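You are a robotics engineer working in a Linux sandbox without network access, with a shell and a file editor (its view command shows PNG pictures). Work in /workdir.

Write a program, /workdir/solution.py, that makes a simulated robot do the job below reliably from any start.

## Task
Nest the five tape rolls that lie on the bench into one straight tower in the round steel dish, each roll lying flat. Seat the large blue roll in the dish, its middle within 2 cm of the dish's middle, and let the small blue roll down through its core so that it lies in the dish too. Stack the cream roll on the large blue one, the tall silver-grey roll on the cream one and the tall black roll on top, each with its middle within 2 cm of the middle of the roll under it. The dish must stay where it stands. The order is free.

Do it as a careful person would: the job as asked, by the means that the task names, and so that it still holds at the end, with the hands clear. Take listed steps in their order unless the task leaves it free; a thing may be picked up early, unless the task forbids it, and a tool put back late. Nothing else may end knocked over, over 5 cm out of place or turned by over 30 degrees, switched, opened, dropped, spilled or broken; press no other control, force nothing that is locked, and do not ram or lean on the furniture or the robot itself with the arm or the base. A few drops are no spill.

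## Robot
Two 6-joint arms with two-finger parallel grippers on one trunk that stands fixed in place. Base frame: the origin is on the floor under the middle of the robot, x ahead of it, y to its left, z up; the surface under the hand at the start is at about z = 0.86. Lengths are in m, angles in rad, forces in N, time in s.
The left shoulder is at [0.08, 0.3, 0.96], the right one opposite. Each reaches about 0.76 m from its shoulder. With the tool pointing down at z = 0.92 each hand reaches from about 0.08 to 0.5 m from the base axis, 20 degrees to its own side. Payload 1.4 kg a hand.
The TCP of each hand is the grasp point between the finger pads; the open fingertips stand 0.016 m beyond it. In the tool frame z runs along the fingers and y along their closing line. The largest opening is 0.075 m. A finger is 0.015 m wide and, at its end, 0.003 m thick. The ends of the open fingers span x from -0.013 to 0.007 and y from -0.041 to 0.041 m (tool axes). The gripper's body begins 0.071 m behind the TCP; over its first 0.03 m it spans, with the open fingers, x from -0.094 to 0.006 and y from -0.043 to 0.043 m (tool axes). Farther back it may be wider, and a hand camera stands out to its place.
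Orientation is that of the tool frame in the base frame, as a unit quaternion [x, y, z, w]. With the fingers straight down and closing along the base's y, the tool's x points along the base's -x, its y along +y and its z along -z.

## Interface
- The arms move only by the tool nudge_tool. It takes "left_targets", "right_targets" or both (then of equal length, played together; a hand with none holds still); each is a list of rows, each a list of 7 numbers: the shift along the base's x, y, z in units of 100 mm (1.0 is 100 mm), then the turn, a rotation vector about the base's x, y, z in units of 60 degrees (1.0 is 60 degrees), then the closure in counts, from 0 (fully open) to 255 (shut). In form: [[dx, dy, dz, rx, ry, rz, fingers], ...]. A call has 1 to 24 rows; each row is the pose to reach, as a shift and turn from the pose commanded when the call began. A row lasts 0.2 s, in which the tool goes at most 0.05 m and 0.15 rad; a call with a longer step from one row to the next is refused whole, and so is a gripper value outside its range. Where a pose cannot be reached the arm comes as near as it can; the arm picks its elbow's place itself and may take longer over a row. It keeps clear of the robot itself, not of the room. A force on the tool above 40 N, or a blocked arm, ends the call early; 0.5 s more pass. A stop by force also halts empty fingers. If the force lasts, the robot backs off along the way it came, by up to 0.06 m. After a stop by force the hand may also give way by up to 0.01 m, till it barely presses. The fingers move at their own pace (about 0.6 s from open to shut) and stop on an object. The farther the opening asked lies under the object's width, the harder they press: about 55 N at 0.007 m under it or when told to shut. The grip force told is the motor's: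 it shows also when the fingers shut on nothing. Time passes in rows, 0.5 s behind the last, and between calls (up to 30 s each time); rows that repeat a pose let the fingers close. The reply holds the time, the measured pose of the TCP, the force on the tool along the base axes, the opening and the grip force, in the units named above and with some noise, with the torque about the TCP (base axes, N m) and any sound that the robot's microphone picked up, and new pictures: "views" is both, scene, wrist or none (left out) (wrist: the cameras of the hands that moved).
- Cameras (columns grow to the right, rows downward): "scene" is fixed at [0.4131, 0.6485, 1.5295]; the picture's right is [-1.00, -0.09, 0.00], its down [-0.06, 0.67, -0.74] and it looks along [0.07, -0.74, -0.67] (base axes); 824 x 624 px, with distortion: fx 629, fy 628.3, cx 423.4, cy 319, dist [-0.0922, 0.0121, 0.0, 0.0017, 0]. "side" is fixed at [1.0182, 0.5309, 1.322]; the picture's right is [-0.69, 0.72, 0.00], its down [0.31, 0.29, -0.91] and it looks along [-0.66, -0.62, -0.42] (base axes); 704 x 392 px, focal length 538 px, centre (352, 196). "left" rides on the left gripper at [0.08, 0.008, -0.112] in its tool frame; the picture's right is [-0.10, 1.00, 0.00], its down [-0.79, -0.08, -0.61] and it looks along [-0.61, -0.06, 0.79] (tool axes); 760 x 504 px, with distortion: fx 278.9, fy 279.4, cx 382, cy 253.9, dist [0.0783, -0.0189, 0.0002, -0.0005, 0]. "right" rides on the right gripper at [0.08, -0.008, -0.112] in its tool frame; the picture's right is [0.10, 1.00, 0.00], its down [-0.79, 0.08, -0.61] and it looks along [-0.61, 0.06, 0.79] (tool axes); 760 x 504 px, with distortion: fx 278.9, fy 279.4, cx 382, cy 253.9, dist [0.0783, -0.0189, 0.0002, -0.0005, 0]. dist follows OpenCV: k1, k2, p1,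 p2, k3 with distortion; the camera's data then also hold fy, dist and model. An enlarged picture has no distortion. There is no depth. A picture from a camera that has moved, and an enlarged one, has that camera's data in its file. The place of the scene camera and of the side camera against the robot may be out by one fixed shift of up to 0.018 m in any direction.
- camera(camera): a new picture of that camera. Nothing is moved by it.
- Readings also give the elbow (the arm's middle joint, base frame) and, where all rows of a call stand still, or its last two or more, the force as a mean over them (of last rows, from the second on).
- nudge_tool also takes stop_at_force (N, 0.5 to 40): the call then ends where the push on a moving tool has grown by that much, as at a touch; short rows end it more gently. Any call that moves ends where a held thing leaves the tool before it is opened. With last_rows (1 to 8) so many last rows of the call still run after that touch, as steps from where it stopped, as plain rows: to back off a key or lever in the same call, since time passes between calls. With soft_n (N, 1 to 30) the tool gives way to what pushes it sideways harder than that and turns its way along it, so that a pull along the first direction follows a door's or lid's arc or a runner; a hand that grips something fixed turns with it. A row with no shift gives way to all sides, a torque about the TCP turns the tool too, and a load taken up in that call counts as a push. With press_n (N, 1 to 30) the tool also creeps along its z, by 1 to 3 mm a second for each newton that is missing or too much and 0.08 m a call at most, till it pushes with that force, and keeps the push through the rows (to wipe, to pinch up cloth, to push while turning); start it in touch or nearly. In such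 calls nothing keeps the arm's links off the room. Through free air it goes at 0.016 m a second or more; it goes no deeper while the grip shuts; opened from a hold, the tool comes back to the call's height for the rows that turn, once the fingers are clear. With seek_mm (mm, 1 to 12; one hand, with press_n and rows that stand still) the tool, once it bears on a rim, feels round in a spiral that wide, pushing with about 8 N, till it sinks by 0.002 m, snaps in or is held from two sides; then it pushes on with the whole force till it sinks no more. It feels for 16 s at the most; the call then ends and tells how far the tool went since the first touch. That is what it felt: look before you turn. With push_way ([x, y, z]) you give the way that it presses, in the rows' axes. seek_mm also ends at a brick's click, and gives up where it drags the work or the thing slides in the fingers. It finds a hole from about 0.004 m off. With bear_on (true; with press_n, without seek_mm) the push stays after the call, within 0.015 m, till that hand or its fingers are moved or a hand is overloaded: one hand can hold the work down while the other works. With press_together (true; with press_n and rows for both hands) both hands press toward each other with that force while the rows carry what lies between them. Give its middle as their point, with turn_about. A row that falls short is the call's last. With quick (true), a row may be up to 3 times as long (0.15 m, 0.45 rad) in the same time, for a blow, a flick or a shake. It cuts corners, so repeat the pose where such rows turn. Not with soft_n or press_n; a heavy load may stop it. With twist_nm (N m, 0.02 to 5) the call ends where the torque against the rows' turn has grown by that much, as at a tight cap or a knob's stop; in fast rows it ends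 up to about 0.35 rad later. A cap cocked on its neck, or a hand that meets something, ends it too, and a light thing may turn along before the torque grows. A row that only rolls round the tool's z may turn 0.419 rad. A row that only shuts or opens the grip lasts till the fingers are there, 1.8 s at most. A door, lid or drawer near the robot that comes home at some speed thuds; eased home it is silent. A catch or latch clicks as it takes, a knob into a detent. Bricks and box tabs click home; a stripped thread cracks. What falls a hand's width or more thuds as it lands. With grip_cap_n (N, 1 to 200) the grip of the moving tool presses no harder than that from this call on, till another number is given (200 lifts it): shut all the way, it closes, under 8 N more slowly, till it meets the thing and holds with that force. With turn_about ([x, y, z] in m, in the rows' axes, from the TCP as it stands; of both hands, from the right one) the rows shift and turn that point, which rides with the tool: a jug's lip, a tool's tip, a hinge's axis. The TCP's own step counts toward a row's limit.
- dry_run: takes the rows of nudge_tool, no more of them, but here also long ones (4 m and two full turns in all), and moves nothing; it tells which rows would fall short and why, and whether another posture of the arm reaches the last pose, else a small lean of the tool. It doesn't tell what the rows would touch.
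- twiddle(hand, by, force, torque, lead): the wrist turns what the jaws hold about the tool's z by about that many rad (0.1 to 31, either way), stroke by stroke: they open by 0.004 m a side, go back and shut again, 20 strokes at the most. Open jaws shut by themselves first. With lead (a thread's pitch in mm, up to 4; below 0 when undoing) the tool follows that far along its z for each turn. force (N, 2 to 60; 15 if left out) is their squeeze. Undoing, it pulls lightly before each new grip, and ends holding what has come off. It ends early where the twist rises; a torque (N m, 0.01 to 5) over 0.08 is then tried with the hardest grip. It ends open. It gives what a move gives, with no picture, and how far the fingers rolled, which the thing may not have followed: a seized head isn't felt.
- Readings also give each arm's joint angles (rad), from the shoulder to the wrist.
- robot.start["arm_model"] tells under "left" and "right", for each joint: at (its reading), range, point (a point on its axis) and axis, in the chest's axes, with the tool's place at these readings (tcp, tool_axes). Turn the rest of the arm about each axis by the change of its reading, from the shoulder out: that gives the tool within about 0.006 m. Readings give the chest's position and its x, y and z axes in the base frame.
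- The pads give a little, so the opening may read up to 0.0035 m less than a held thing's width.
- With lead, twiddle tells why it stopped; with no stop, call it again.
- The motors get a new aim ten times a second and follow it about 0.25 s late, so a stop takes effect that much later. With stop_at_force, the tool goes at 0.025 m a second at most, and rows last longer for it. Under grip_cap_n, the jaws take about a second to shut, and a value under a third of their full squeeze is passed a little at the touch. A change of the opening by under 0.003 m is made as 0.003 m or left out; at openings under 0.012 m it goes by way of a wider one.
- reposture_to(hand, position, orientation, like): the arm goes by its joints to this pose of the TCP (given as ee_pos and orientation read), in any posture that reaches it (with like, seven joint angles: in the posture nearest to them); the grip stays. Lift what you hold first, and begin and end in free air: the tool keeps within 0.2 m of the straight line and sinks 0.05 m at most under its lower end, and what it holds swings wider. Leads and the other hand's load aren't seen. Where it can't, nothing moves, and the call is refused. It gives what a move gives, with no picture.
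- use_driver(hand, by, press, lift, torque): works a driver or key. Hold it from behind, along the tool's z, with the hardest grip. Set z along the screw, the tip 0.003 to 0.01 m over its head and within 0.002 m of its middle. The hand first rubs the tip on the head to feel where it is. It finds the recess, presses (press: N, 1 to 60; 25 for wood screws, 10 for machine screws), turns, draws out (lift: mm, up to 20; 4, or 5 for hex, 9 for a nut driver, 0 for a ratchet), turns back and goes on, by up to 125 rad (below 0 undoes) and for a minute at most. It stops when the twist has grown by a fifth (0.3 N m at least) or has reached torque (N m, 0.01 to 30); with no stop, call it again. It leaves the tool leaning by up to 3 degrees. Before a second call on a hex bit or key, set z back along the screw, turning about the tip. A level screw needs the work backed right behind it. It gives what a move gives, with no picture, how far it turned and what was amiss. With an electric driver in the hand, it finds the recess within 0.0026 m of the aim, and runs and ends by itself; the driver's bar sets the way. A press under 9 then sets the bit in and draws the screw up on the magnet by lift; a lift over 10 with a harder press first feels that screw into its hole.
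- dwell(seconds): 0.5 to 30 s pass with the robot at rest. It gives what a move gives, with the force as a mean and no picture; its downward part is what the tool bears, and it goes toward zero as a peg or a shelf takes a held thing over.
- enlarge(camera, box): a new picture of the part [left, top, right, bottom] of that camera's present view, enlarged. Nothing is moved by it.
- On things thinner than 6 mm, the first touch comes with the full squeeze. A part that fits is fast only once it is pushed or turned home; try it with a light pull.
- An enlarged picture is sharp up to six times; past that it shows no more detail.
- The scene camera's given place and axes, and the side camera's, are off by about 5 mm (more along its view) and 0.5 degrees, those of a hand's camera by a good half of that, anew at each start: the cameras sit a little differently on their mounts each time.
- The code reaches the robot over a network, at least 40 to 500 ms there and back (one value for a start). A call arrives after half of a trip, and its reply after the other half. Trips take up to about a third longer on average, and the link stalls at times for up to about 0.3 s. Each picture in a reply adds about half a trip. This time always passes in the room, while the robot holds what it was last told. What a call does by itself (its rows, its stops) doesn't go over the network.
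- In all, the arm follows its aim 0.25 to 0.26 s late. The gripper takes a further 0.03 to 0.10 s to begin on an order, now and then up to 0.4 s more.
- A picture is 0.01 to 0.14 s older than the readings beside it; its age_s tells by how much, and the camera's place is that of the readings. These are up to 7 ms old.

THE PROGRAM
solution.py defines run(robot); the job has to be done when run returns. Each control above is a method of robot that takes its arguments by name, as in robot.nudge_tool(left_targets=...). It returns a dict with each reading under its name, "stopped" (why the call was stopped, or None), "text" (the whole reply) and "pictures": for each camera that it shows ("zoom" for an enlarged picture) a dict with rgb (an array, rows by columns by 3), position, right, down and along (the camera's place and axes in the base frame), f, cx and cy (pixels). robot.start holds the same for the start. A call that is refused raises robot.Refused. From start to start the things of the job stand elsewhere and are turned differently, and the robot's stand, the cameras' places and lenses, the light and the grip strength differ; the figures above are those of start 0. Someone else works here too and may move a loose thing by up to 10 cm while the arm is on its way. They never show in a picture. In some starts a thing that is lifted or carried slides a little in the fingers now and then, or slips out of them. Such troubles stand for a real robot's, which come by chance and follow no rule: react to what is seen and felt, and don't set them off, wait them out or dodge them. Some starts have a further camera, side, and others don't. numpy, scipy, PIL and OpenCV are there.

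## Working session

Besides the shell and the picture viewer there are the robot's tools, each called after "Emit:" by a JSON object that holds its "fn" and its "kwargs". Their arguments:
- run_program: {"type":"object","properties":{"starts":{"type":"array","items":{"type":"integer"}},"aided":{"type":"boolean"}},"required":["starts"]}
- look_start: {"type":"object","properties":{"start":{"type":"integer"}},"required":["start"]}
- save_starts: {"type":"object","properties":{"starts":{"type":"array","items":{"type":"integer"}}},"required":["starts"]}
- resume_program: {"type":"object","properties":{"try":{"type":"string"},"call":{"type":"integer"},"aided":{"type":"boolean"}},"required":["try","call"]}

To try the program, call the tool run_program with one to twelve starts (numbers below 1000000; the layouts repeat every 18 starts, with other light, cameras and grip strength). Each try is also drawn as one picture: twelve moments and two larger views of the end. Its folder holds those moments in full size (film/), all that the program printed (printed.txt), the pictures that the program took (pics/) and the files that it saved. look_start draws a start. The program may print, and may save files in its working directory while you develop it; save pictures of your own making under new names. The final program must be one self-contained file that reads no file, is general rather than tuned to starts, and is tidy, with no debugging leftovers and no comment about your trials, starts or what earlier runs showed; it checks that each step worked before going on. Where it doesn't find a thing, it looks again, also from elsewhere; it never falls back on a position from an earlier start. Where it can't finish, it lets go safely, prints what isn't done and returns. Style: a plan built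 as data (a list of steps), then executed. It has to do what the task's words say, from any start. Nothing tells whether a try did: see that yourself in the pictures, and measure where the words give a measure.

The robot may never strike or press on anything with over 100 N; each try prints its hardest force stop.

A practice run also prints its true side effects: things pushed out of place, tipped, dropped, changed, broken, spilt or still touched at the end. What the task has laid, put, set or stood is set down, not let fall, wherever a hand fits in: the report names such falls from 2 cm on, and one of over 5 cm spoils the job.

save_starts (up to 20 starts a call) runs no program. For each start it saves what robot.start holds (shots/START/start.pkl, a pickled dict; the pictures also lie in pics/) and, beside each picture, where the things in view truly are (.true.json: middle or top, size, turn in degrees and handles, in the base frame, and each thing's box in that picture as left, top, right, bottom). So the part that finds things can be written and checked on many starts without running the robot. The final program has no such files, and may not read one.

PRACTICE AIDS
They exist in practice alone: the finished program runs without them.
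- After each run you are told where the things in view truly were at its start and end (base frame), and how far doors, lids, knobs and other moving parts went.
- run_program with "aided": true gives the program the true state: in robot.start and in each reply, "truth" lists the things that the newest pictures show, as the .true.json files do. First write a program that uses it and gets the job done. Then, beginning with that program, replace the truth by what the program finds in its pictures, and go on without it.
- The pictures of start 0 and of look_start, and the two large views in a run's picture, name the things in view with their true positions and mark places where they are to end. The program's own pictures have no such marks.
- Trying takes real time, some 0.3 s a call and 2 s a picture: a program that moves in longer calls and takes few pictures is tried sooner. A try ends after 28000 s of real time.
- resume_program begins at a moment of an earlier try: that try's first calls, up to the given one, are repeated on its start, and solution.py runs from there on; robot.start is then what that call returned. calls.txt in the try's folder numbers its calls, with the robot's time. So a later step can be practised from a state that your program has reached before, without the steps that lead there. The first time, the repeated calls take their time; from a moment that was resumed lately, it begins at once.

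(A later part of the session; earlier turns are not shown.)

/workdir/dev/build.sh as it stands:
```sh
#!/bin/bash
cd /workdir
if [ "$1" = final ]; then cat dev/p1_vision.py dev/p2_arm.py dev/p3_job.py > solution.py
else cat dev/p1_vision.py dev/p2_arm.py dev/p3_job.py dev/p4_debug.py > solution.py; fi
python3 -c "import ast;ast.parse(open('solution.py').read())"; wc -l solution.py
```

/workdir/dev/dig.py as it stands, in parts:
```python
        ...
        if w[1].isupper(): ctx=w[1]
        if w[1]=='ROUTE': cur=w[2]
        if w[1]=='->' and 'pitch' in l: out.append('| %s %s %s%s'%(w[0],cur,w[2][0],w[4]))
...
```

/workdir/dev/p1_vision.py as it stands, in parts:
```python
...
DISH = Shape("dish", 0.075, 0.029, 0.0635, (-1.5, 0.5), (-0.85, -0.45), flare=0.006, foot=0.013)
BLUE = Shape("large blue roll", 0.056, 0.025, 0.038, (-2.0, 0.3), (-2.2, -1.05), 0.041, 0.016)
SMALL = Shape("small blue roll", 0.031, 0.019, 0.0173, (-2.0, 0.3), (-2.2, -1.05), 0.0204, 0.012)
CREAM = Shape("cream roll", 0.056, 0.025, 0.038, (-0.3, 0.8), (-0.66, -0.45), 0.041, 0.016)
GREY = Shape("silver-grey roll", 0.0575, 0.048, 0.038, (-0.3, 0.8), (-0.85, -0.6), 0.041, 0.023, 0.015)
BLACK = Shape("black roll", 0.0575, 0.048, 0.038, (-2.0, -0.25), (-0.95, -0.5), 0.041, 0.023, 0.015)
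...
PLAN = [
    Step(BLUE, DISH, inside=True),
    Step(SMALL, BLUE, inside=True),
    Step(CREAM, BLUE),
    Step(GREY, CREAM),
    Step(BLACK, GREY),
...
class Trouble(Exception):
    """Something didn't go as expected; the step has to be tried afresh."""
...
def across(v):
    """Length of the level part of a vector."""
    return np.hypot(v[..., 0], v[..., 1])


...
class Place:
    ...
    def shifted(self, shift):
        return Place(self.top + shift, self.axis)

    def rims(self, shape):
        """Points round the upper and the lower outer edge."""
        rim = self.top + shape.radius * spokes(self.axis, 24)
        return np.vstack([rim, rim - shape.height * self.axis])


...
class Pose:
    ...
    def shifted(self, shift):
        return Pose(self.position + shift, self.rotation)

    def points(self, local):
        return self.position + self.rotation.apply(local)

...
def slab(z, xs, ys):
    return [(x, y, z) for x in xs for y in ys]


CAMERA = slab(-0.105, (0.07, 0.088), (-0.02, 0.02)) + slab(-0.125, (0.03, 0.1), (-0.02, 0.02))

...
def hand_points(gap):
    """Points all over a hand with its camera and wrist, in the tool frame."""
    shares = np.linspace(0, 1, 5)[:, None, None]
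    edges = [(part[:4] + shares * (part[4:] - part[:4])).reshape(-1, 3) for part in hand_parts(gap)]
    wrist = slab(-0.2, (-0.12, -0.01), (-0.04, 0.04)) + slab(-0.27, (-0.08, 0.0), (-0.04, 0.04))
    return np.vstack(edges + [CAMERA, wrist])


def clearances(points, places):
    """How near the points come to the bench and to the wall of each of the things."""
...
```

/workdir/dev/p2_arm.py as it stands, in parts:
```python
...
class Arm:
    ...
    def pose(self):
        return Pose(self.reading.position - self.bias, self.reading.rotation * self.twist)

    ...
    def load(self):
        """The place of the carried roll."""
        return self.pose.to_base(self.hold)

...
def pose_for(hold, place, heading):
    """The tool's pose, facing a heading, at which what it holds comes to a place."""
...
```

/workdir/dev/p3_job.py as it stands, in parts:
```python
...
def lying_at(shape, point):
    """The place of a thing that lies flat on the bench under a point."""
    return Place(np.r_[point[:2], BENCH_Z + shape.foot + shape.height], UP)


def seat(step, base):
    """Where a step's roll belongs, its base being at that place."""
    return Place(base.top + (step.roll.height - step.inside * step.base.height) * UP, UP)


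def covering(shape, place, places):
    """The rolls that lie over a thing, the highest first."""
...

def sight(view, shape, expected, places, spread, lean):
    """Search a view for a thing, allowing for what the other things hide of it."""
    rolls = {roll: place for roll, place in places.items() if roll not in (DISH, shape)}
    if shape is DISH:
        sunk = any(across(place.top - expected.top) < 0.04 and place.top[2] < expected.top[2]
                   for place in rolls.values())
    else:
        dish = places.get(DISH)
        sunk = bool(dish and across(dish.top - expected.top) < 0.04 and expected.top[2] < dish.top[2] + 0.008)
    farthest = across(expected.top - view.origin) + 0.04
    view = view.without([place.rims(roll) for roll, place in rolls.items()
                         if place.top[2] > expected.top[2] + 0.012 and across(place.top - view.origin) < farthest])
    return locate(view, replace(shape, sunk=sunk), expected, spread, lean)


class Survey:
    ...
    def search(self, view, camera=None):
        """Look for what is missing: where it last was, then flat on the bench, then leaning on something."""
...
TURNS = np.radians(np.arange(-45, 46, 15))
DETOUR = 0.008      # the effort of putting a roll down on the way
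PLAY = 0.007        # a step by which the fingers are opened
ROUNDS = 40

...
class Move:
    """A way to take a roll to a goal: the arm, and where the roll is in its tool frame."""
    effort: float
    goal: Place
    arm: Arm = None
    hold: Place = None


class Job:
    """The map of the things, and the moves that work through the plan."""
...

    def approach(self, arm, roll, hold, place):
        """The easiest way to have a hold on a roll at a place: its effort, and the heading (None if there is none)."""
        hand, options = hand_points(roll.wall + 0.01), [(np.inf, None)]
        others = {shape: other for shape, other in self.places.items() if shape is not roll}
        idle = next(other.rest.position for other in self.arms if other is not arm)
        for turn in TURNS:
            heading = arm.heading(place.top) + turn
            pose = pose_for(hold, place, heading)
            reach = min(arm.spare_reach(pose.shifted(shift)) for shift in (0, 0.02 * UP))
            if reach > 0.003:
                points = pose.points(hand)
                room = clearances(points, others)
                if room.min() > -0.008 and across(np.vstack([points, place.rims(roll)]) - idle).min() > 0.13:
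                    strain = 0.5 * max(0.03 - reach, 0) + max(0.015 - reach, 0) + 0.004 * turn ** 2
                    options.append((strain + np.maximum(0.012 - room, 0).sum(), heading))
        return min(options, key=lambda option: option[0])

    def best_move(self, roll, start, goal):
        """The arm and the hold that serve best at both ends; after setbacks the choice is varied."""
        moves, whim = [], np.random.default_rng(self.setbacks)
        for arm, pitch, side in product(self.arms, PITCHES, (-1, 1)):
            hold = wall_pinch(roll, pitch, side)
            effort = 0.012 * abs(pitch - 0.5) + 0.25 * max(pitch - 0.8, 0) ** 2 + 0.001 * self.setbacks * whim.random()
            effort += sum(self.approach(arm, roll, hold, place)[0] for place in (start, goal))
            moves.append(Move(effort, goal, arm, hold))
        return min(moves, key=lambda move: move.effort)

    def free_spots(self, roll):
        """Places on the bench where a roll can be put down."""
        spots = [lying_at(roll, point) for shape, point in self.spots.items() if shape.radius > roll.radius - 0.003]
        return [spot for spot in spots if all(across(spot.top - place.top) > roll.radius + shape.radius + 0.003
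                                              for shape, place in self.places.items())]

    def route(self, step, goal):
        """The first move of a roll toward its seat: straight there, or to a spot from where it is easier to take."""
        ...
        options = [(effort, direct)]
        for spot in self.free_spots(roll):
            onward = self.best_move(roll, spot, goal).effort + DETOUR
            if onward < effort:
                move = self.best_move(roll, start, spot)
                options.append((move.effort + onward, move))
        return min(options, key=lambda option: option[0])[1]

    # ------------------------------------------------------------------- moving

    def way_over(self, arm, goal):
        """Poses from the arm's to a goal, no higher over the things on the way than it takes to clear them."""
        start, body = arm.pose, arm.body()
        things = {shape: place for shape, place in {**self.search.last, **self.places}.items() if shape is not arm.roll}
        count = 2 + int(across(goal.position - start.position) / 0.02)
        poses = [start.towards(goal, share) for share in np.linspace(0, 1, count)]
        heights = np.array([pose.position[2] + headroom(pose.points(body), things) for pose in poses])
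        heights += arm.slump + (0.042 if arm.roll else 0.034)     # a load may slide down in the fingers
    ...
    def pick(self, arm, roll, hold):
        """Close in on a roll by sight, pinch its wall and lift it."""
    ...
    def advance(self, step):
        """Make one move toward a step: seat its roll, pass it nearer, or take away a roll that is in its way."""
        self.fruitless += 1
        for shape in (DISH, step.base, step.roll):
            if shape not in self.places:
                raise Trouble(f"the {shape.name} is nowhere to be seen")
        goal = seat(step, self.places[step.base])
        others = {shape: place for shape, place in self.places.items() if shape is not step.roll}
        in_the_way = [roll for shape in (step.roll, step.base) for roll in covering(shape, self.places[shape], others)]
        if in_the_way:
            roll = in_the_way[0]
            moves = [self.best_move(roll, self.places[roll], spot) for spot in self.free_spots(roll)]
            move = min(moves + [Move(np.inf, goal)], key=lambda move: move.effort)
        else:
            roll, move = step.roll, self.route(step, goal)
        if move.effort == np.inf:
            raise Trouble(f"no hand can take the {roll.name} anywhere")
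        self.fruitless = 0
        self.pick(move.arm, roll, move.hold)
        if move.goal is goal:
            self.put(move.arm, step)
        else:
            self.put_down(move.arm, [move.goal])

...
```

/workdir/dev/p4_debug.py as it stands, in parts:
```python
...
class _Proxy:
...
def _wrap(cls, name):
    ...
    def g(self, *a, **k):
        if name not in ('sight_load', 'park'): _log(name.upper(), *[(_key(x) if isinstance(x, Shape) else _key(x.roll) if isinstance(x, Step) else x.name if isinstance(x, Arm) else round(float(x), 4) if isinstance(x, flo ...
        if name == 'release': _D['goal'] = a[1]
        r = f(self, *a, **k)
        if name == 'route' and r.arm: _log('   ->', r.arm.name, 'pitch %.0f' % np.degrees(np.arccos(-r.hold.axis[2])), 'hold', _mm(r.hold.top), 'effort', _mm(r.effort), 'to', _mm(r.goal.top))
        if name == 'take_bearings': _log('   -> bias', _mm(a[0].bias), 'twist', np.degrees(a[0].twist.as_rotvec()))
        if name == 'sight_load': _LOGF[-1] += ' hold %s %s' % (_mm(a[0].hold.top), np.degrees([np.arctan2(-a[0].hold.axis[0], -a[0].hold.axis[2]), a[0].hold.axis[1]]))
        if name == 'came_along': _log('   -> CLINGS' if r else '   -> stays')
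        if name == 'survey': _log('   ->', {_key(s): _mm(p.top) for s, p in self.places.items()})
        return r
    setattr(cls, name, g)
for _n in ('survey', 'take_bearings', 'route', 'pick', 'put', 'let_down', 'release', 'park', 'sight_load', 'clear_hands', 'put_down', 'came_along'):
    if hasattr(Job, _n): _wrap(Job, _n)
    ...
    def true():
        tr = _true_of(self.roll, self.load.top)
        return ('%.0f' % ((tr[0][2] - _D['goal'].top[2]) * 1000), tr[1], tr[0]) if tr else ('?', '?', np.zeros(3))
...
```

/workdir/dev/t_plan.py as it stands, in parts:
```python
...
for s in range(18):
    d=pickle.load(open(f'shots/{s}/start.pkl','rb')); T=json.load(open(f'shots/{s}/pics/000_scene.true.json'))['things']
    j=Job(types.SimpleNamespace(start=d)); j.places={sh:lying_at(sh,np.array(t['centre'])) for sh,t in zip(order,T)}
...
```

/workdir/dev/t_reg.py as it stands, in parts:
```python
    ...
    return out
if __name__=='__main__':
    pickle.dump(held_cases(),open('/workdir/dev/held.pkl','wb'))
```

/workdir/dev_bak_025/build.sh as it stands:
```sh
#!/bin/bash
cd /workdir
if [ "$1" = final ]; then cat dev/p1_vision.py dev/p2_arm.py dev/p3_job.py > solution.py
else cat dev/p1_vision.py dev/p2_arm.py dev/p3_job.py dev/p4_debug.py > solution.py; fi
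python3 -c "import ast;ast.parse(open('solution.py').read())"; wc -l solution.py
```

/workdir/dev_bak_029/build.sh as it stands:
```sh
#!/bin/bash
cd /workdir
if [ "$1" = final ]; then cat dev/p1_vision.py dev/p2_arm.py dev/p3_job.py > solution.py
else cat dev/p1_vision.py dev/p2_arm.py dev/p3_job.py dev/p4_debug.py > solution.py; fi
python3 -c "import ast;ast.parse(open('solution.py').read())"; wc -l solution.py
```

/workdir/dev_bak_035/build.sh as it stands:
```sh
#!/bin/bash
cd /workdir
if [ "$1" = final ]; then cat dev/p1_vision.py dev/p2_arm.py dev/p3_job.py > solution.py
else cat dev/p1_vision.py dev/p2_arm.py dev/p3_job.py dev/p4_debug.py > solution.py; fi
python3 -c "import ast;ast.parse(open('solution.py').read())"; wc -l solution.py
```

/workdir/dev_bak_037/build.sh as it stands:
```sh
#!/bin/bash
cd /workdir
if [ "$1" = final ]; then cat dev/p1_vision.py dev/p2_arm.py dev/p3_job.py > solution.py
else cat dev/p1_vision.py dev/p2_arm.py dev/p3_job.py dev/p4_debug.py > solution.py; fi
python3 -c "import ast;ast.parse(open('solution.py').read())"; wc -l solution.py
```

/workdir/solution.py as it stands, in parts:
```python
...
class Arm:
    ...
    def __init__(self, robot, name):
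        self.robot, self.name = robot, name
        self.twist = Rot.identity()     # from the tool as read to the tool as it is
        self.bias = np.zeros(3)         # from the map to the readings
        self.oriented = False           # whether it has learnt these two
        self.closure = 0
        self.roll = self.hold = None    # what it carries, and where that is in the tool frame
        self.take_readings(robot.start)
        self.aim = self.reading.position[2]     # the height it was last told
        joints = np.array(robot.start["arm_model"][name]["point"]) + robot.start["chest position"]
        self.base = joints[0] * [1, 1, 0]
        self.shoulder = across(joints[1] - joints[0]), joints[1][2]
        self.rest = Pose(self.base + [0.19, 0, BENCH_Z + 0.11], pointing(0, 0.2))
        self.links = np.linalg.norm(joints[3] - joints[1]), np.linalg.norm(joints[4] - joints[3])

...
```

View /tmp/m.png

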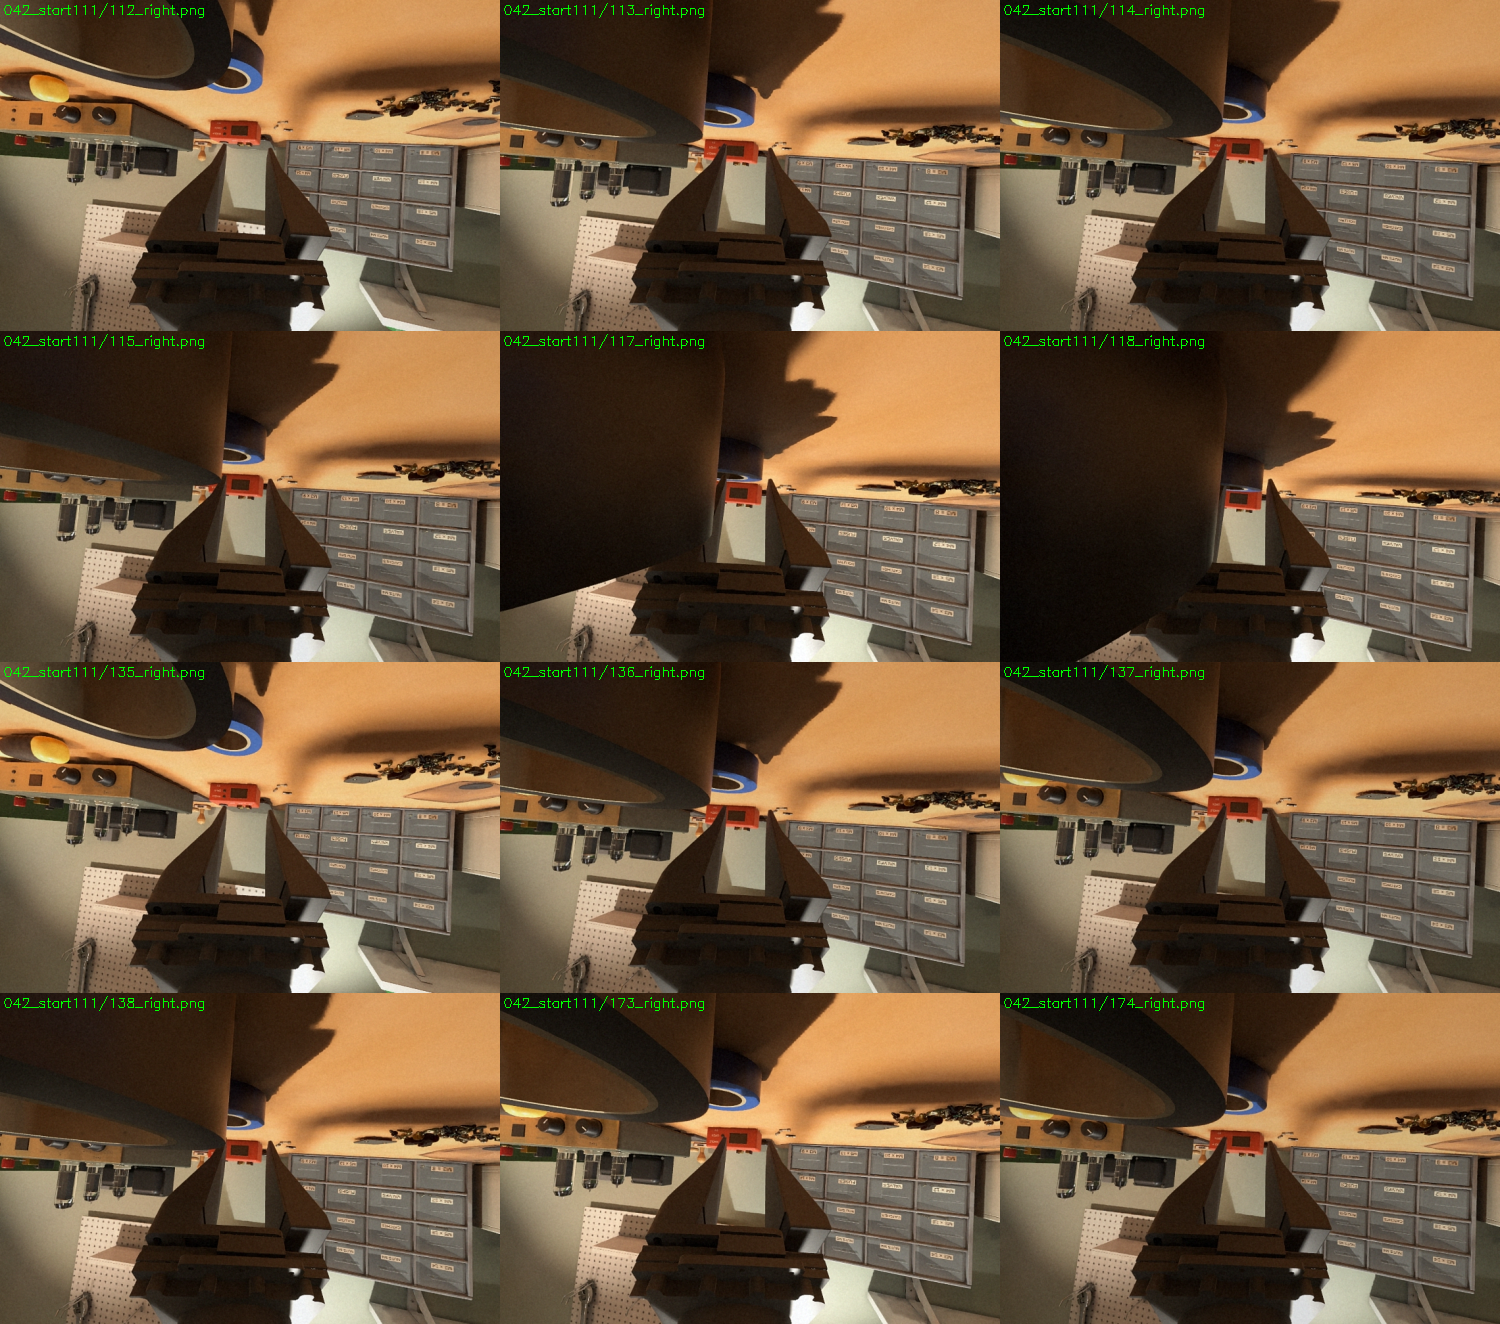

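```bash
cd /workdir && mkdir -p dev_bak_042 && cp dev/*.py dev/build.sh dev_bak_042/ && python3 - <<'E'
p='dev/p3_job.py'; s=open(p).read()
def rep(a,b):
    global s
    assert s.count(a)==1,(s.count(a),a)
    s=s.replace(a,b)
rep('''def sight(view, shape, expected''','''def hidden_share(shape, place, eye, places):
    """How much of a thing's upper edge the taller things hide from a point."""
    rays = eye + np.linspace(0, 1, 16)[:, None, None] * (place.rims(shape)[:24] - eye)
    blocked = np.zeros(rays.shape[:2], bool)
    for other, there in places.items():
        if there.top[2] > place.top[2] + 0.012:
            blocked |= (across(rays - there.top) < other.radius) & (rays[..., 2] < there.top[2])
    return blocked.any(0).mean()


def sight(view, shape, expected''')
rep('''DETOUR = 0.008      # the effort of putting a roll down on the way
''','''DETOUR = 0.008      # the effort of putting a roll down on the way
CLEARING = 0.04     # the effort of moving a neighbour away
''')
rep('''    effort: float
    goal: Place
''','''    effort: float
    roll: Shape
    goal: Place
''')
rep('''    def approach(self, arm, roll, hold, place):''','''    def approach(self, arm, roll, hold, place, absent=None):''')
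rep('''        others = {shape: other for shape, other in self.places.items() if shape is not roll}
''','''        others = {shape: other for shape, other in self.places.items() if shape not in (roll, absent)}
''')
rep('''                    options.append((strain + np.maximum(0.012 - room, 0).sum(), heading))
''','''                    blindness = 0.08 * hidden_share(roll, place, pose.points(EYE), others)
                    options.append((strain + blindness + np.maximum(0.012 - room, 0).sum(), heading))
''')
rep('''    def best_move(self, roll, start, goal):''','''    def best_move(self, roll, start, goal, absent=None):''')
rep('''self.approach(arm, roll, hold, place)[0] for place in (start, goal))
            moves.append(Move(effort, goal, arm, hold))''','''self.approach(arm, roll, hold, place, absent)[0] for place in (start, goal))
            moves.append(Move(effort, roll, goal, arm, hold))''')
rep('''    # ------------------------------------------------------------------- moving
''','''    def hindering(self, roll):
        """Goes through the rolls on the bench that make one much harder to take; after setbacks, less is enough."""
        start, dish = self.places[roll], self.places[DISH]
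        for other, place in self.places.items():
            if other is not roll and across(place.top - start.top) < 0.2 and across(place.top - dish.top) > 0.1:
                effort, without = (self.best_move(roll, start, start, absent).effort for absent in (None, other))
                if effort > without + CLEARING / (1 + self.setbacks):
                    yield other

    def clearing(self, roll, shape):
        """The easiest move that takes a roll away from a thing."""
        start, thing = self.places[roll], self.places[shape]
        moves = [self.best_move(roll, start, spot) for spot in self.free_spots(roll)
                 if across(spot.top - thing.top) > across(start.top - thing.top) + 0.015]
        return min(moves + [Move(np.inf, roll, start)], key=lambda move: move.effort)

    def next_move(self, step, goal):
        """Take away what lies on the step's roll or on its base, then what hinders; else move the roll itself."""
        others = {shape: place for shape, place in self.places.items() if shape is not step.roll}
        for shape in (step.roll, step.base):
            above = covering(shape, self.places[shape], others)
            if above:
                return self.clearing(above[0], shape)
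        for roll in self.hindering(step.roll):
            move = self.clearing(roll, step.roll)
            if move.effort < np.inf:
                return move
        return self.route(step, goal)

    # ------------------------------------------------------------------- moving
''')
a=s.index("        others = {shape: place for shape, place in self.places.items() if shape is not step.roll}\n        in_the_way")
b=s.index("        if move.goal is goal:")
s=s[:a]+'''        move = self.next_move(step, goal)
        if move.effort == np.inf:
            raise Trouble(f"no hand can take the {move.roll.name} anywhere")
        self.fruitless = 0
        self.pick(move.arm, move.roll, move.hold)
'''+s[b:]
open(p,'w').write(s)
p='dev/p1_vision.py'; s=open(p).read()
rep('''CAMERA = slab(''','''EYE = np.array([0.08, 0, -0.112])     # the hand camera, in the tool frame
CAMERA = slab(''')
open(p,'w').write(s)
E
cat > dev/t_move.py <<'E'
"""planning with a displaced roll"""
exec(open('dev/p1_vision.py').read()+open('dev/p2_arm.py').read()+open('dev/p3_job.py').read())
import pickle,json,time,types,sys
order=[BLUE,DISH,SMALL,CREAM,GREY,BLACK]
def job(s):
    d=pickle.load(open(f'shots/{s}/start.pkl','rb')); T=json.load(open(f'shots/{s}/pics/000_scene.true.json'))['things']
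    j=Job(types.SimpleNamespace(start=d)); j.places={sh:lying_at(sh,np.array(t['centre'])) for sh,t in zip(order,T)}
    j.spots={sh:p.top for sh,p in j.places.items() if sh is not DISH}
    return j
def solve(j,st):
    goal=seat(st,j.places[st.base]); line=''; worst=0; tight=1
    for k in range(5):
        m=j.next_move(st,goal)
        if m.effort==np.inf: return line+' INFEASIBLE',1,0
        start=j.places[m.roll]; h=j.approach(m.arm,m.roll,m.hold,start)[1]; pose=pose_for(m.hold,start,h)
        oth={a:b for a,b in j.places.items() if a is not m.roll}
        hid=hidden_share(m.roll,start,pose.points(EYE),oth); room=clearances(pose.points(hand_points(m.roll.wall+0.01)),oth)[1:].min()
        worst=max(worst,hid); tight=min(tight,room)
        line+=' [%s %s%2.0f e%2.0f hid%.0f room%.0f]'%(m.roll.name[:5],m.arm.name[0],np.degrees(np.arccos(-m.hold.axis[2])),m.effort*1e3,hid*100,room*1e3)
        j.places[m.roll]=m.goal
        if m.goal is goal: break
    return line,worst,tight
if __name__=='__main__':
    j=job(3); j.places[BLUE]=seat(PLAN[0],j.places[DISH]); j.places[SMALL]=lying_at(SMALL,np.array([.691,-.292]))
    p=j.places[SMALL]; print([j.best_move(SMALL,p,p,a).effort for a in (None,BLACK)]); print(solve(j,PLAN[1]))
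    for s in range(18):
        j=job(s); print(s,'|'.join(solve(j,st)[0].replace(' hid0','') for st in PLAN))
E
time python3 dev/t_move.py
```

```text
[np.float64(0.0341221046173318), np.float64(0.009792377767807864)]
(' [small r55 e39 hid0 room3]', 0, np.float64(0.0028586765545926124))
0  [large r40 e16 room39]| [small r45 e22 room18]| [cream l30 e12 room55]| [silve l30 e 1 room127]| [black r50 e 7 room358]
1  [large l30 e14 room58]| [small l50 e23 room47]| [cream l30 e12 room23]| [silve l30 e 1 room115]| [black r30 e 0 room335] [black l30 e 1 room62]
2  [large l35 e16 room55]| [small r45 e22 room39]| [cream l30 e12 room45]| [silve l35 e 2 room201]| [black r50 e 7 room319]
3  [large r45 e18 room46]| [small r45 e22 room27]| [cream l30 e12 room65]| [silve l40 e 3 room145]| [black r55 e14 room235]
4  [large r30 e14 room83]| [small r30 e21 room27]| [cream l30 e12 room35]| [silve l30 e 0 room276]| [black r35 e 2 room147]
5  [large r35 e15 room40]| [small r45 e22 room39]| [cream l35 e13 room18]| [silve l40 e 2 room229]| [black r45 e 6 room260]
6  [large l35 e16 room24]| [small l30 e21 room35]| [cream l30 e12 room64]| [silve l30 e 1 room152]| [black r30 e 0 room277] [black l40 e 2 room81]
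7  [large r30 e14 room71]| [small r30 e21 room22]| [cream l30 e12 room53]| [silve l35 e 2 room314]| [black r45 e 3 room126]
8  [large r30 e14 room44]| [small r35 e22 room110]| [cream l30 e12 room21]| [silve l35 e 2 room281]| [black r40 e 3 room269]
9  [large r30 e14 room69]| [small r30 e21 room70]| [cream l30 e12 room45]| [silve l30 e 0 room267]| [black r45 e 3 room215]
10  [large l45 e18 room130]| [small r50 e23 room73]| [cream l30 e12 room42]| [silve l30 e 0 room234]| [black r45 e 4 room210] [black l45 e 5 room100]
11  [large r30 e14 room42]| [small r45 e22 room15]| [cream l40 e14 room61]| [silve l45 e 3 room251]| [black r40 e 3 room163]
12  [large r30 e14 room44]| [small r35 e22 room30]| [cream l30 e12 room25]| [silve l30 e 0 room271]| [black r35 e 2 room205]
13  [large r30 e14 room48]| [small r30 e21 room40]| [cream l30 e12 room30]| [silve l30 e 0 room236]| [black r35 e 2 room258]
14  [large r45 e21 room80]| [small r50 e23 room77]| [cream l30 e12 room59]| [silve l40 e 3 room148]| [black r55 e22 room231]
15  [large r30 e14 room104]| [small r50 e23 room36]| [cream l30 e12 room28]| [silve l30 e 0 room256]| [black r50 e 6 room211]
16  [large r30 e14 room72]| [small r30 e21 room74]| [cream l30 e12 room16]| [silve l30 e 0 room234]| [black r35 e 2 room180]
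17  [large r30 e14 room59]| [small r45 e22 room65]| [cream l30 e12 room43]| [silve l30 e 1 room181]| [black r40 e 2 room183]
real	2m30.833s
user	2m27.267s
sys	0m0.207s
```

```bash
cd /workdir && sed -i 's/^CLEARING = 0.04  /CLEARING = 0.02  /' dev/p3_job.py && grep -n CLEARING dev/p3_job.py && python3 - <<'E'
import glob,re,ast,numpy as np
seen=set()
for f in sorted(glob.glob('/workdir/runs/*/log.txt')):
    L=open(f).read().split('\n'); last=None; pend=None
    for l in L:
        if "-> {" in l:
            try: m={k:np.array(list(map(int,v[1:-1].split()))) for k,v in ast.literal_eval(l[l.index('{'):]).items()}
            except Exception: continue
            if pend and last and pend in m and pend in last:
                d=m[pend]-last[pend]
                key=(f.split('_start')[1],pend)
                if np.hypot(*d[:2])>25 and key not in seen: seen.add(key); print(f.split('/')[3],pend,last[pend][:2],'->',m[pend][:2],'d',d[:2],round(np.hypot(*d[:2])))
            last=m; pend=None
        t=re.search(r"TROUBLE the (\S+) .*isn't where",l)
        if t: pend=t[1][:5]
E
```

```text
197:CLEARING = 0.02     # the effort of moving a neighbour away
370:                if effort > without + CLEARING / (1 + self.setbacks):
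006_start0 small [ 451 -230] -> [ 506 -207] d [55 23] 60
007_start1 small [639 -49] -> [524 152] d [-115  201] 232
009_start2 large [ 493 -115] -> [ 486 -178] d [ -7 -63] 63
009_start5 large [ 466 -267] -> [ 555 -300] d [ 89 -33] 95
012_start11 large [ 473 -246] -> [ 525 -225] d [52 21] 56
012_start13 small [ 599 -201] -> [ 567 -267] d [-32 -66] 73
017_start22 cream [428 199] -> [368 233] d [-60  34] 69
017_start28 silve [591 450] -> [562 504] d [-29  54] 61
019_start29 black [ 573 -391] -> [ 521 -372] d [-52  19] 55
019_start32 cream [505 272] -> [532 223] d [ 27 -49] 56
019_start32 large [560  89] -> [575 -51] d [  15 -140] 141
019_start36 large [ 470 -224] -> [ 464 -170] d [-6 54] 54
020_start37 large [429 -40] -> [486 -57] d [ 57 -17] 59
032_start46 black [ 594 -367] -> [ 672 -261] d [ 78 106] 132
033_start41 silve [509 310] -> [508 407] d [-1 97] 97
036_start81 large [ 412 -146] -> [ 459 -216] d [ 47 -70] 84
036_start86 large [ 533 -148] -> [ 549 -199] d [ 16 -51] 53
039_start39 large [ 494 -167] -> [ 552 -115] d [58 52] 78
```

```bash
cd /workdir && cat > dev/t_mc.py <<'E'
import sys; sys.path.insert(0,'dev')
src=open('dev/t_move.py').read().replace("if __name__=='__main__':","if 0:"); exec(src)
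part=int(sys.argv[1]); rng=np.random.default_rng(part)
for s in range(part,18,2):
    base=job(s)
    for k,st in enumerate(PLAN):
        for n in range((5,9,4,3,3)[k]):
            j=copy(base); j.places=dict(base.places)
            for _ in range(100):
                a,d=rng.uniform(0,6.283),rng.uniform(.05,.1); p=base.places[st.roll].shifted(d*np.array([np.cos(a),np.sin(a),0]))
                if all(across(p.top-q.top)>st.roll.radius+sh.radius+.008 for sh,q in j.places.items() if sh is not st.roll): break
            j.places[st.roll]=p
            line,hid,room=solve(j,st)
            print('BAD' if hid>.15 or room<.002 else 'ok ',s,st.roll.name[:5],(p.top[:2]*1e3).round(),line,flush=True)
        base.places[st.roll]=seat(st,base.places[st.base])
E
(OMP_NUM_THREADS=1 python3 dev/t_mc.py 0 > /tmp/mc0.txt 2>&1 &  OMP_NUM_THREADS=1 python3 dev/t_mc.py 1 > /tmp/mc1.txt 2>&1; wait); cat /tmp/mc?.txt | cut -c1-3 | sort | uniq -c; grep -h BAD /tmp/mc?.txt | cut -c1-170
```

```text
      2 BAD
    430 ok 
BAD 14 small [ 756. -103.]  INFEASIBLE
BAD 14 small [ 775. -170.]  INFEASIBLE
```

```bash
cd /workdir && cat /tmp/mc?.txt | awk '{n=gsub(/\[[a-z]/,"&"); if (n>1 && $3!="black") print}' | cut -c1-200; echo; cat /tmp/mc?.txt | grep -E "hid[1-9]|room[0-5]\]" | cut -c1-160 | head -30; echo; cat /tmp/mc?.txt | grep -E " e ?[4-9][0-9] | e[0-9]{3} " | cut -c1-150 | head -30
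```

```text
ok  3 small [ 699. -290.]  [black r30 e 0 hid0 room57] [small r50 e23 hid0 room38]


ok  0 small [ 748. -250.]  [small r55 e41 hid0 room29]
ok  2 small [ 750. -233.]  [small r55 e46 hid0 room15]
ok  2 small [ 755. -181.]  [small r60 e57 hid0 room48]
ok  2 small [ 759. -202.]  [small r60 e58 hid0 room31]
ok  15 small [699.  -6.]  [small r60 e56 hid0 room35]
ok  15 black [ 770. -416.]  [black r65 e47 hid0 room288]
```

```bash
cd /workdir && sed -i "s/if name == 'route' and r.arm: _log('   ->', /if name == 'next_move' and r.arm: _log('   ->', /; s/'take_bearings', 'route', 'pick'/'take_bearings', 'next_move', 'pick'/" dev/p4_debug.py && sed -i "s/if w\[1\]=='ROUTE': cur=w\[2\]/if w[1] in('ROUTE','NEXT_MOVE'): cur=w[2]/" dev/dig.py && dev/build.sh && sed -n '/def hindering/,/-- moving/p' dev/p3_job.py && sed -n '/def advance/,/def clear_hands/p' dev/p3_job.py
```

```text
1356 solution.py
    def hindering(self, roll):
        """Goes through the rolls on the bench that make one much harder to take; after setbacks, less is enough."""
        start, dish = self.places[roll], self.places[DISH]
        for other, place in self.places.items():
            if other is not roll and across(place.top - start.top) < 0.2 and across(place.top - dish.top) > 0.1:
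                effort, without = (self.best_move(roll, start, start, absent).effort for absent in (None, other))
                if effort > without + CLEARING / (1 + self.setbacks):
                    yield other

    def clearing(self, roll, shape):
        """The easiest move that takes a roll away from a thing."""
        start, thing = self.places[roll], self.places[shape]
        moves = [self.best_move(roll, start, spot) for spot in self.free_spots(roll)
                 if across(spot.top - thing.top) > across(start.top - thing.top) + 0.015]
        return min(moves + [Move(np.inf, roll, start)], key=lambda move: move.effort)

    def next_move(self, step, goal):
        """Take away what lies on the step's roll or on its base, then what hinders; else move the roll itself."""
        others = {shape: place for shape, place in self.places.items() if shape is not step.roll}
        for shape in (step.roll, step.base):
            above = covering(shape, self.places[shape], others)
            if above:
                return self.clearing(above[0], shape)
        for roll in self.hindering(step.roll):
            move = self.clearing(roll, step.roll)
            if move.effort < np.inf:
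                return move
        return self.route(step, goal)

    # ------------------------------------------------------------------- moving
    def advance(self, step):
        """Make one move toward a step: seat its roll, pass it nearer, or take away a roll that is in its way."""
        self.fruitless += 1
        for shape in (DISH, step.base, step.roll):
            if shape not in self.places:
                raise Trouble(f"the {shape.name} is nowhere to be seen")
        goal = seat(step, self.places[step.base])
        move = self.next_move(step, goal)
        if move.effort == np.inf:
            raise Trouble(f"no hand can take the {move.roll.name} anywhere")
        self.fruitless = 0
        self.pick(move.arm, move.roll, move.hold)
        if move.goal is goal:
            self.put(move.arm, step)
        else:
            self.put_down(move.arm, [move.goal])

    def clear_hands(self):
```

Emit:
{"fn": "run_program", "kwargs": {"starts": [111], "aided": true}}

```text
start 111: the program ran to its end; ended at 413 s after 206 calls; force stops 0; side effects: none; picture: runs/043_start111/film.png
truly, at the start (base frame, m): masking tape middle [0.511, -0.157, 0.872], turned 46.0 degrees; screw dish middle [0.542, 0.09, 0.881], turned -135.0 degrees; insulating tape middle [0.666, -0.198, 0.869], turned -105.0 degrees; masking tape middle [0.502, 0.315, 0.872], turned -18.0 degrees; duct tape middle [0.66, 0.33, 0.884], turned -90.0 degrees; duct tape middle [0.592, -0.315, 0.884], turned 8.0 degrees; drive pulley middle [0.75, 0.185, 0.867], turned -90.0 degrees; sponge middle [0.76, 0.38, 0.876]; felt oil applicator middle [0.53, -0.66, 0.886], turned -90.0 degrees; wire basket middle [0.585, 0.64, 0.897], turned -90.0 degrees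; brass gear middle [0.78, 0.24, 0.866], turned -90.0 degrees; drip tray middle [0.585, 0.64, 0.868], turned -90.0 degrees; stripped tape transport middle [0.765, 0.1, 0.868], turned -87.0 degrees; 3 x 10 mm flange screw middle [0.785, -0.123, 0.863], turned 41.0 degrees; 3 x 8 mm tapping screw middle [0.767, -0.084, 0.862], turned 15.0 degrees; push rivet middle [0.774, -0.094, 0.863], turned -37.0 degrees
truly, at the end (base frame, m): masking tape middle [0.539, 0.096, 0.886], turned 62.0 degrees; screw dish middle [0.542, 0.09, 0.881], turned -135.0 degrees; insulating tape middle [0.547, 0.096, 0.883], turned -55.0 degrees; masking tape middle [0.542, 0.092, 0.911], turned -84.0 degrees; duct tape middle [0.545, 0.089, 0.948], turned -125.0 degrees; duct tape middle [0.545, 0.094, 0.996], turned 29.0 degrees
truly, parts that move: input selector turns from -55 (shut) to 55 (open) degrees: -55 at the start, -55 to -55 on the way, -55 at the end; bath start key slides from 0 (shut) to 2 (open) mm: -0 at the start, -0 to -0 on the way, -0 at the end; bath lid turns from 0 (shut) to 100 (open) degrees: -0 at the start, -0 to -0 on the way, -0 at the end; dryer door turns from 0 (shut) to 110 (open) degrees: 0 at the start, 0 to 0 on the way, 0 at the end; bath timer turns from -45 (shut) to 45 (open) degrees: 0 at the start, 0 to 0 on the way, 0 at the end; volume knob turns from -135 (shut) to 135 (open) degrees: -135 at the start, -135 to -135 on the way, -135 at the end; test key slides from 0 (shut) to 2 (open) mm: -0 at the start, -0 to -0 on the way, -0 at the end
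Setback: the left arm was stopped: stopped in row 7 (left hand): the held thing left the tool; the commanded pose is now the measured one.
Setback: the cream roll isn't where it was.
The tower stands in the dish.
```

```bash
cd /workdir && cat > dev/p8_resume.py <<'E'


# ======================= RESUME SHIM (practice only) =======================
_run2 = run
_SPOTS = {BLUE: np.array([0.511, -0.157, 0.885])}
_Jinit = Job.__init__
def _jinit(self, robot):
    _Jinit(self, robot); self.spots.update(_SPOTS)
Job.__init__ = _jinit
def run(robot):
    print(sorted(k for k in robot.start if not k.startswith(('left_', 'right_'))), list(robot.start.get('pictures', {})))
    robot.start.setdefault('arm_model', _MODEL)
    robot.start.setdefault('pictures', {}); robot.start['pictures'].setdefault('scene', None); robot.start['pictures'].setdefault('side', None)
    _run2(robot)
E
python3 - <<'E'
import pickle
d=pickle.load(open('/workdir/shots/3/start.pkl','rb'))
import numpy as np
def cv(x):
    if isinstance(x,dict): return {k:cv(v) for k,v in x.items()}
    return np.asarray(x).tolist() if isinstance(x,(np.ndarray,list)) else x
open('/workdir/dev/p8_resume.py','a').write('_MODEL = '+repr(cv(d['arm_model']))+'\n')
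E
dev/build.sh && cat dev/p8_resume.py >> solution.py && echo "ROUNDS = 10" >> solution.py
```

```text
1356 solution.py
```

Emit:
{"fn": "resume_program", "kwargs": {"try": "042_start111", "call": 78, "aided": true}}

```text
start 111: the program ran to its end; ended at 865 s after 338 calls; force stops 0; side effects: none; picture: runs/044_start111/film.png
truly, at the start (base frame, m): masking tape middle [0.511, -0.157, 0.872], turned 46.0 degrees; screw dish middle [0.542, 0.09, 0.881], turned -135.0 degrees; insulating tape middle [0.666, -0.198, 0.869], turned -105.0 degrees; masking tape middle [0.502, 0.315, 0.872], turned -18.0 degrees; duct tape middle [0.66, 0.33, 0.884], turned -90.0 degrees; duct tape middle [0.592, -0.315, 0.884], turned 8.0 degrees; drive pulley middle [0.75, 0.185, 0.867], turned -90.0 degrees; sponge middle [0.76, 0.38, 0.876]; felt oil applicator middle [0.53, -0.66, 0.886], turned -90.0 degrees; wire basket middle [0.585, 0.64, 0.897], turned -90.0 degrees; brass gear middle [0.78, 0.24, 0.866], turned -90.0 degrees; drip tray middle [0.585, 0.64, 0.868], turned -90.0 degrees; stripped tape transport middle [0.765, 0.1, 0.868], turned -87.0 degrees; 3 x 10 mm flange screw middle [0.785, -0.123, 0.863], turned 41.0 degrees; 3 x 8 mm tapping screw middle [0.767, -0.084, 0.862], turned 15.0 degrees; push rivet middle [0.774, -0.094, 0.863], turned -37.0 degrees
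truly, at the end (base frame, m): masking tape middle [0.54, 0.094, 0.886], turned 49.0 degrees; screw dish middle [0.543, 0.09, 0.881], turned -137.0 degrees; insulating tape middle [0.546, 0.091, 0.883], turned -55.0 degrees; masking tape middle [0.542, 0.088, 0.911], turned -35.0 degrees; duct tape middle [0.548, 0.084, 0.948], turned -110.0 degrees; duct tape middle [0.551, 0.085, 0.996], turned 60.0 degrees
truly, parts that move: input selector turns from -55 (shut) to 55 (open) degrees: -55 at the start, -55 to -55 on the way, -55 at the end; bath start key slides from 0 (shut) to 2 (open) mm: -0 at the start, -0 to -0 on the way, -0 at the end; volume knob turns from -135 (shut) to 135 (open) degrees: -135 at the start, -135 to -135 on the way, -135 at the end; bath lid turns from 0 (shut) to 100 (open) degrees: -0 at the start, -0 to -0 on the way, -0 at the end; bath timer turns from -45 (shut) to 45 (open) degrees: 0 at the start, 0 to 0 on the way, 0 at the end; test key slides from 0 (shut) to 2 (open) mm: -0 at the start, -0 to -0 on the way, -0 at the end; joint yoke turns from -40 (shut) to 40 (open) degrees: 2.2 at the start, 2.2 to 2.2 on the way, 2.2 at the end; outer nylon roller turns from 0 (shut) to 360 (open) degrees: 0 at the start, 0 to 0 on the way, 0 at the end
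['arm_model', 'chest axes', 'chest position', 'pictures', "right joints allow a turn about the tool's z of", 'stopped', 't', 'text', 'truth'] []
Setback: the dish is nowhere to be seen.
Setback: the dish is nowhere to be seen.
Setback: the dish isn't where it was.
Setback: the right arm was stopped: stopped in row 6 (right hand): the held thing left the tool; the commanded pose is now the measured one.
The tower stands in the dish.
```

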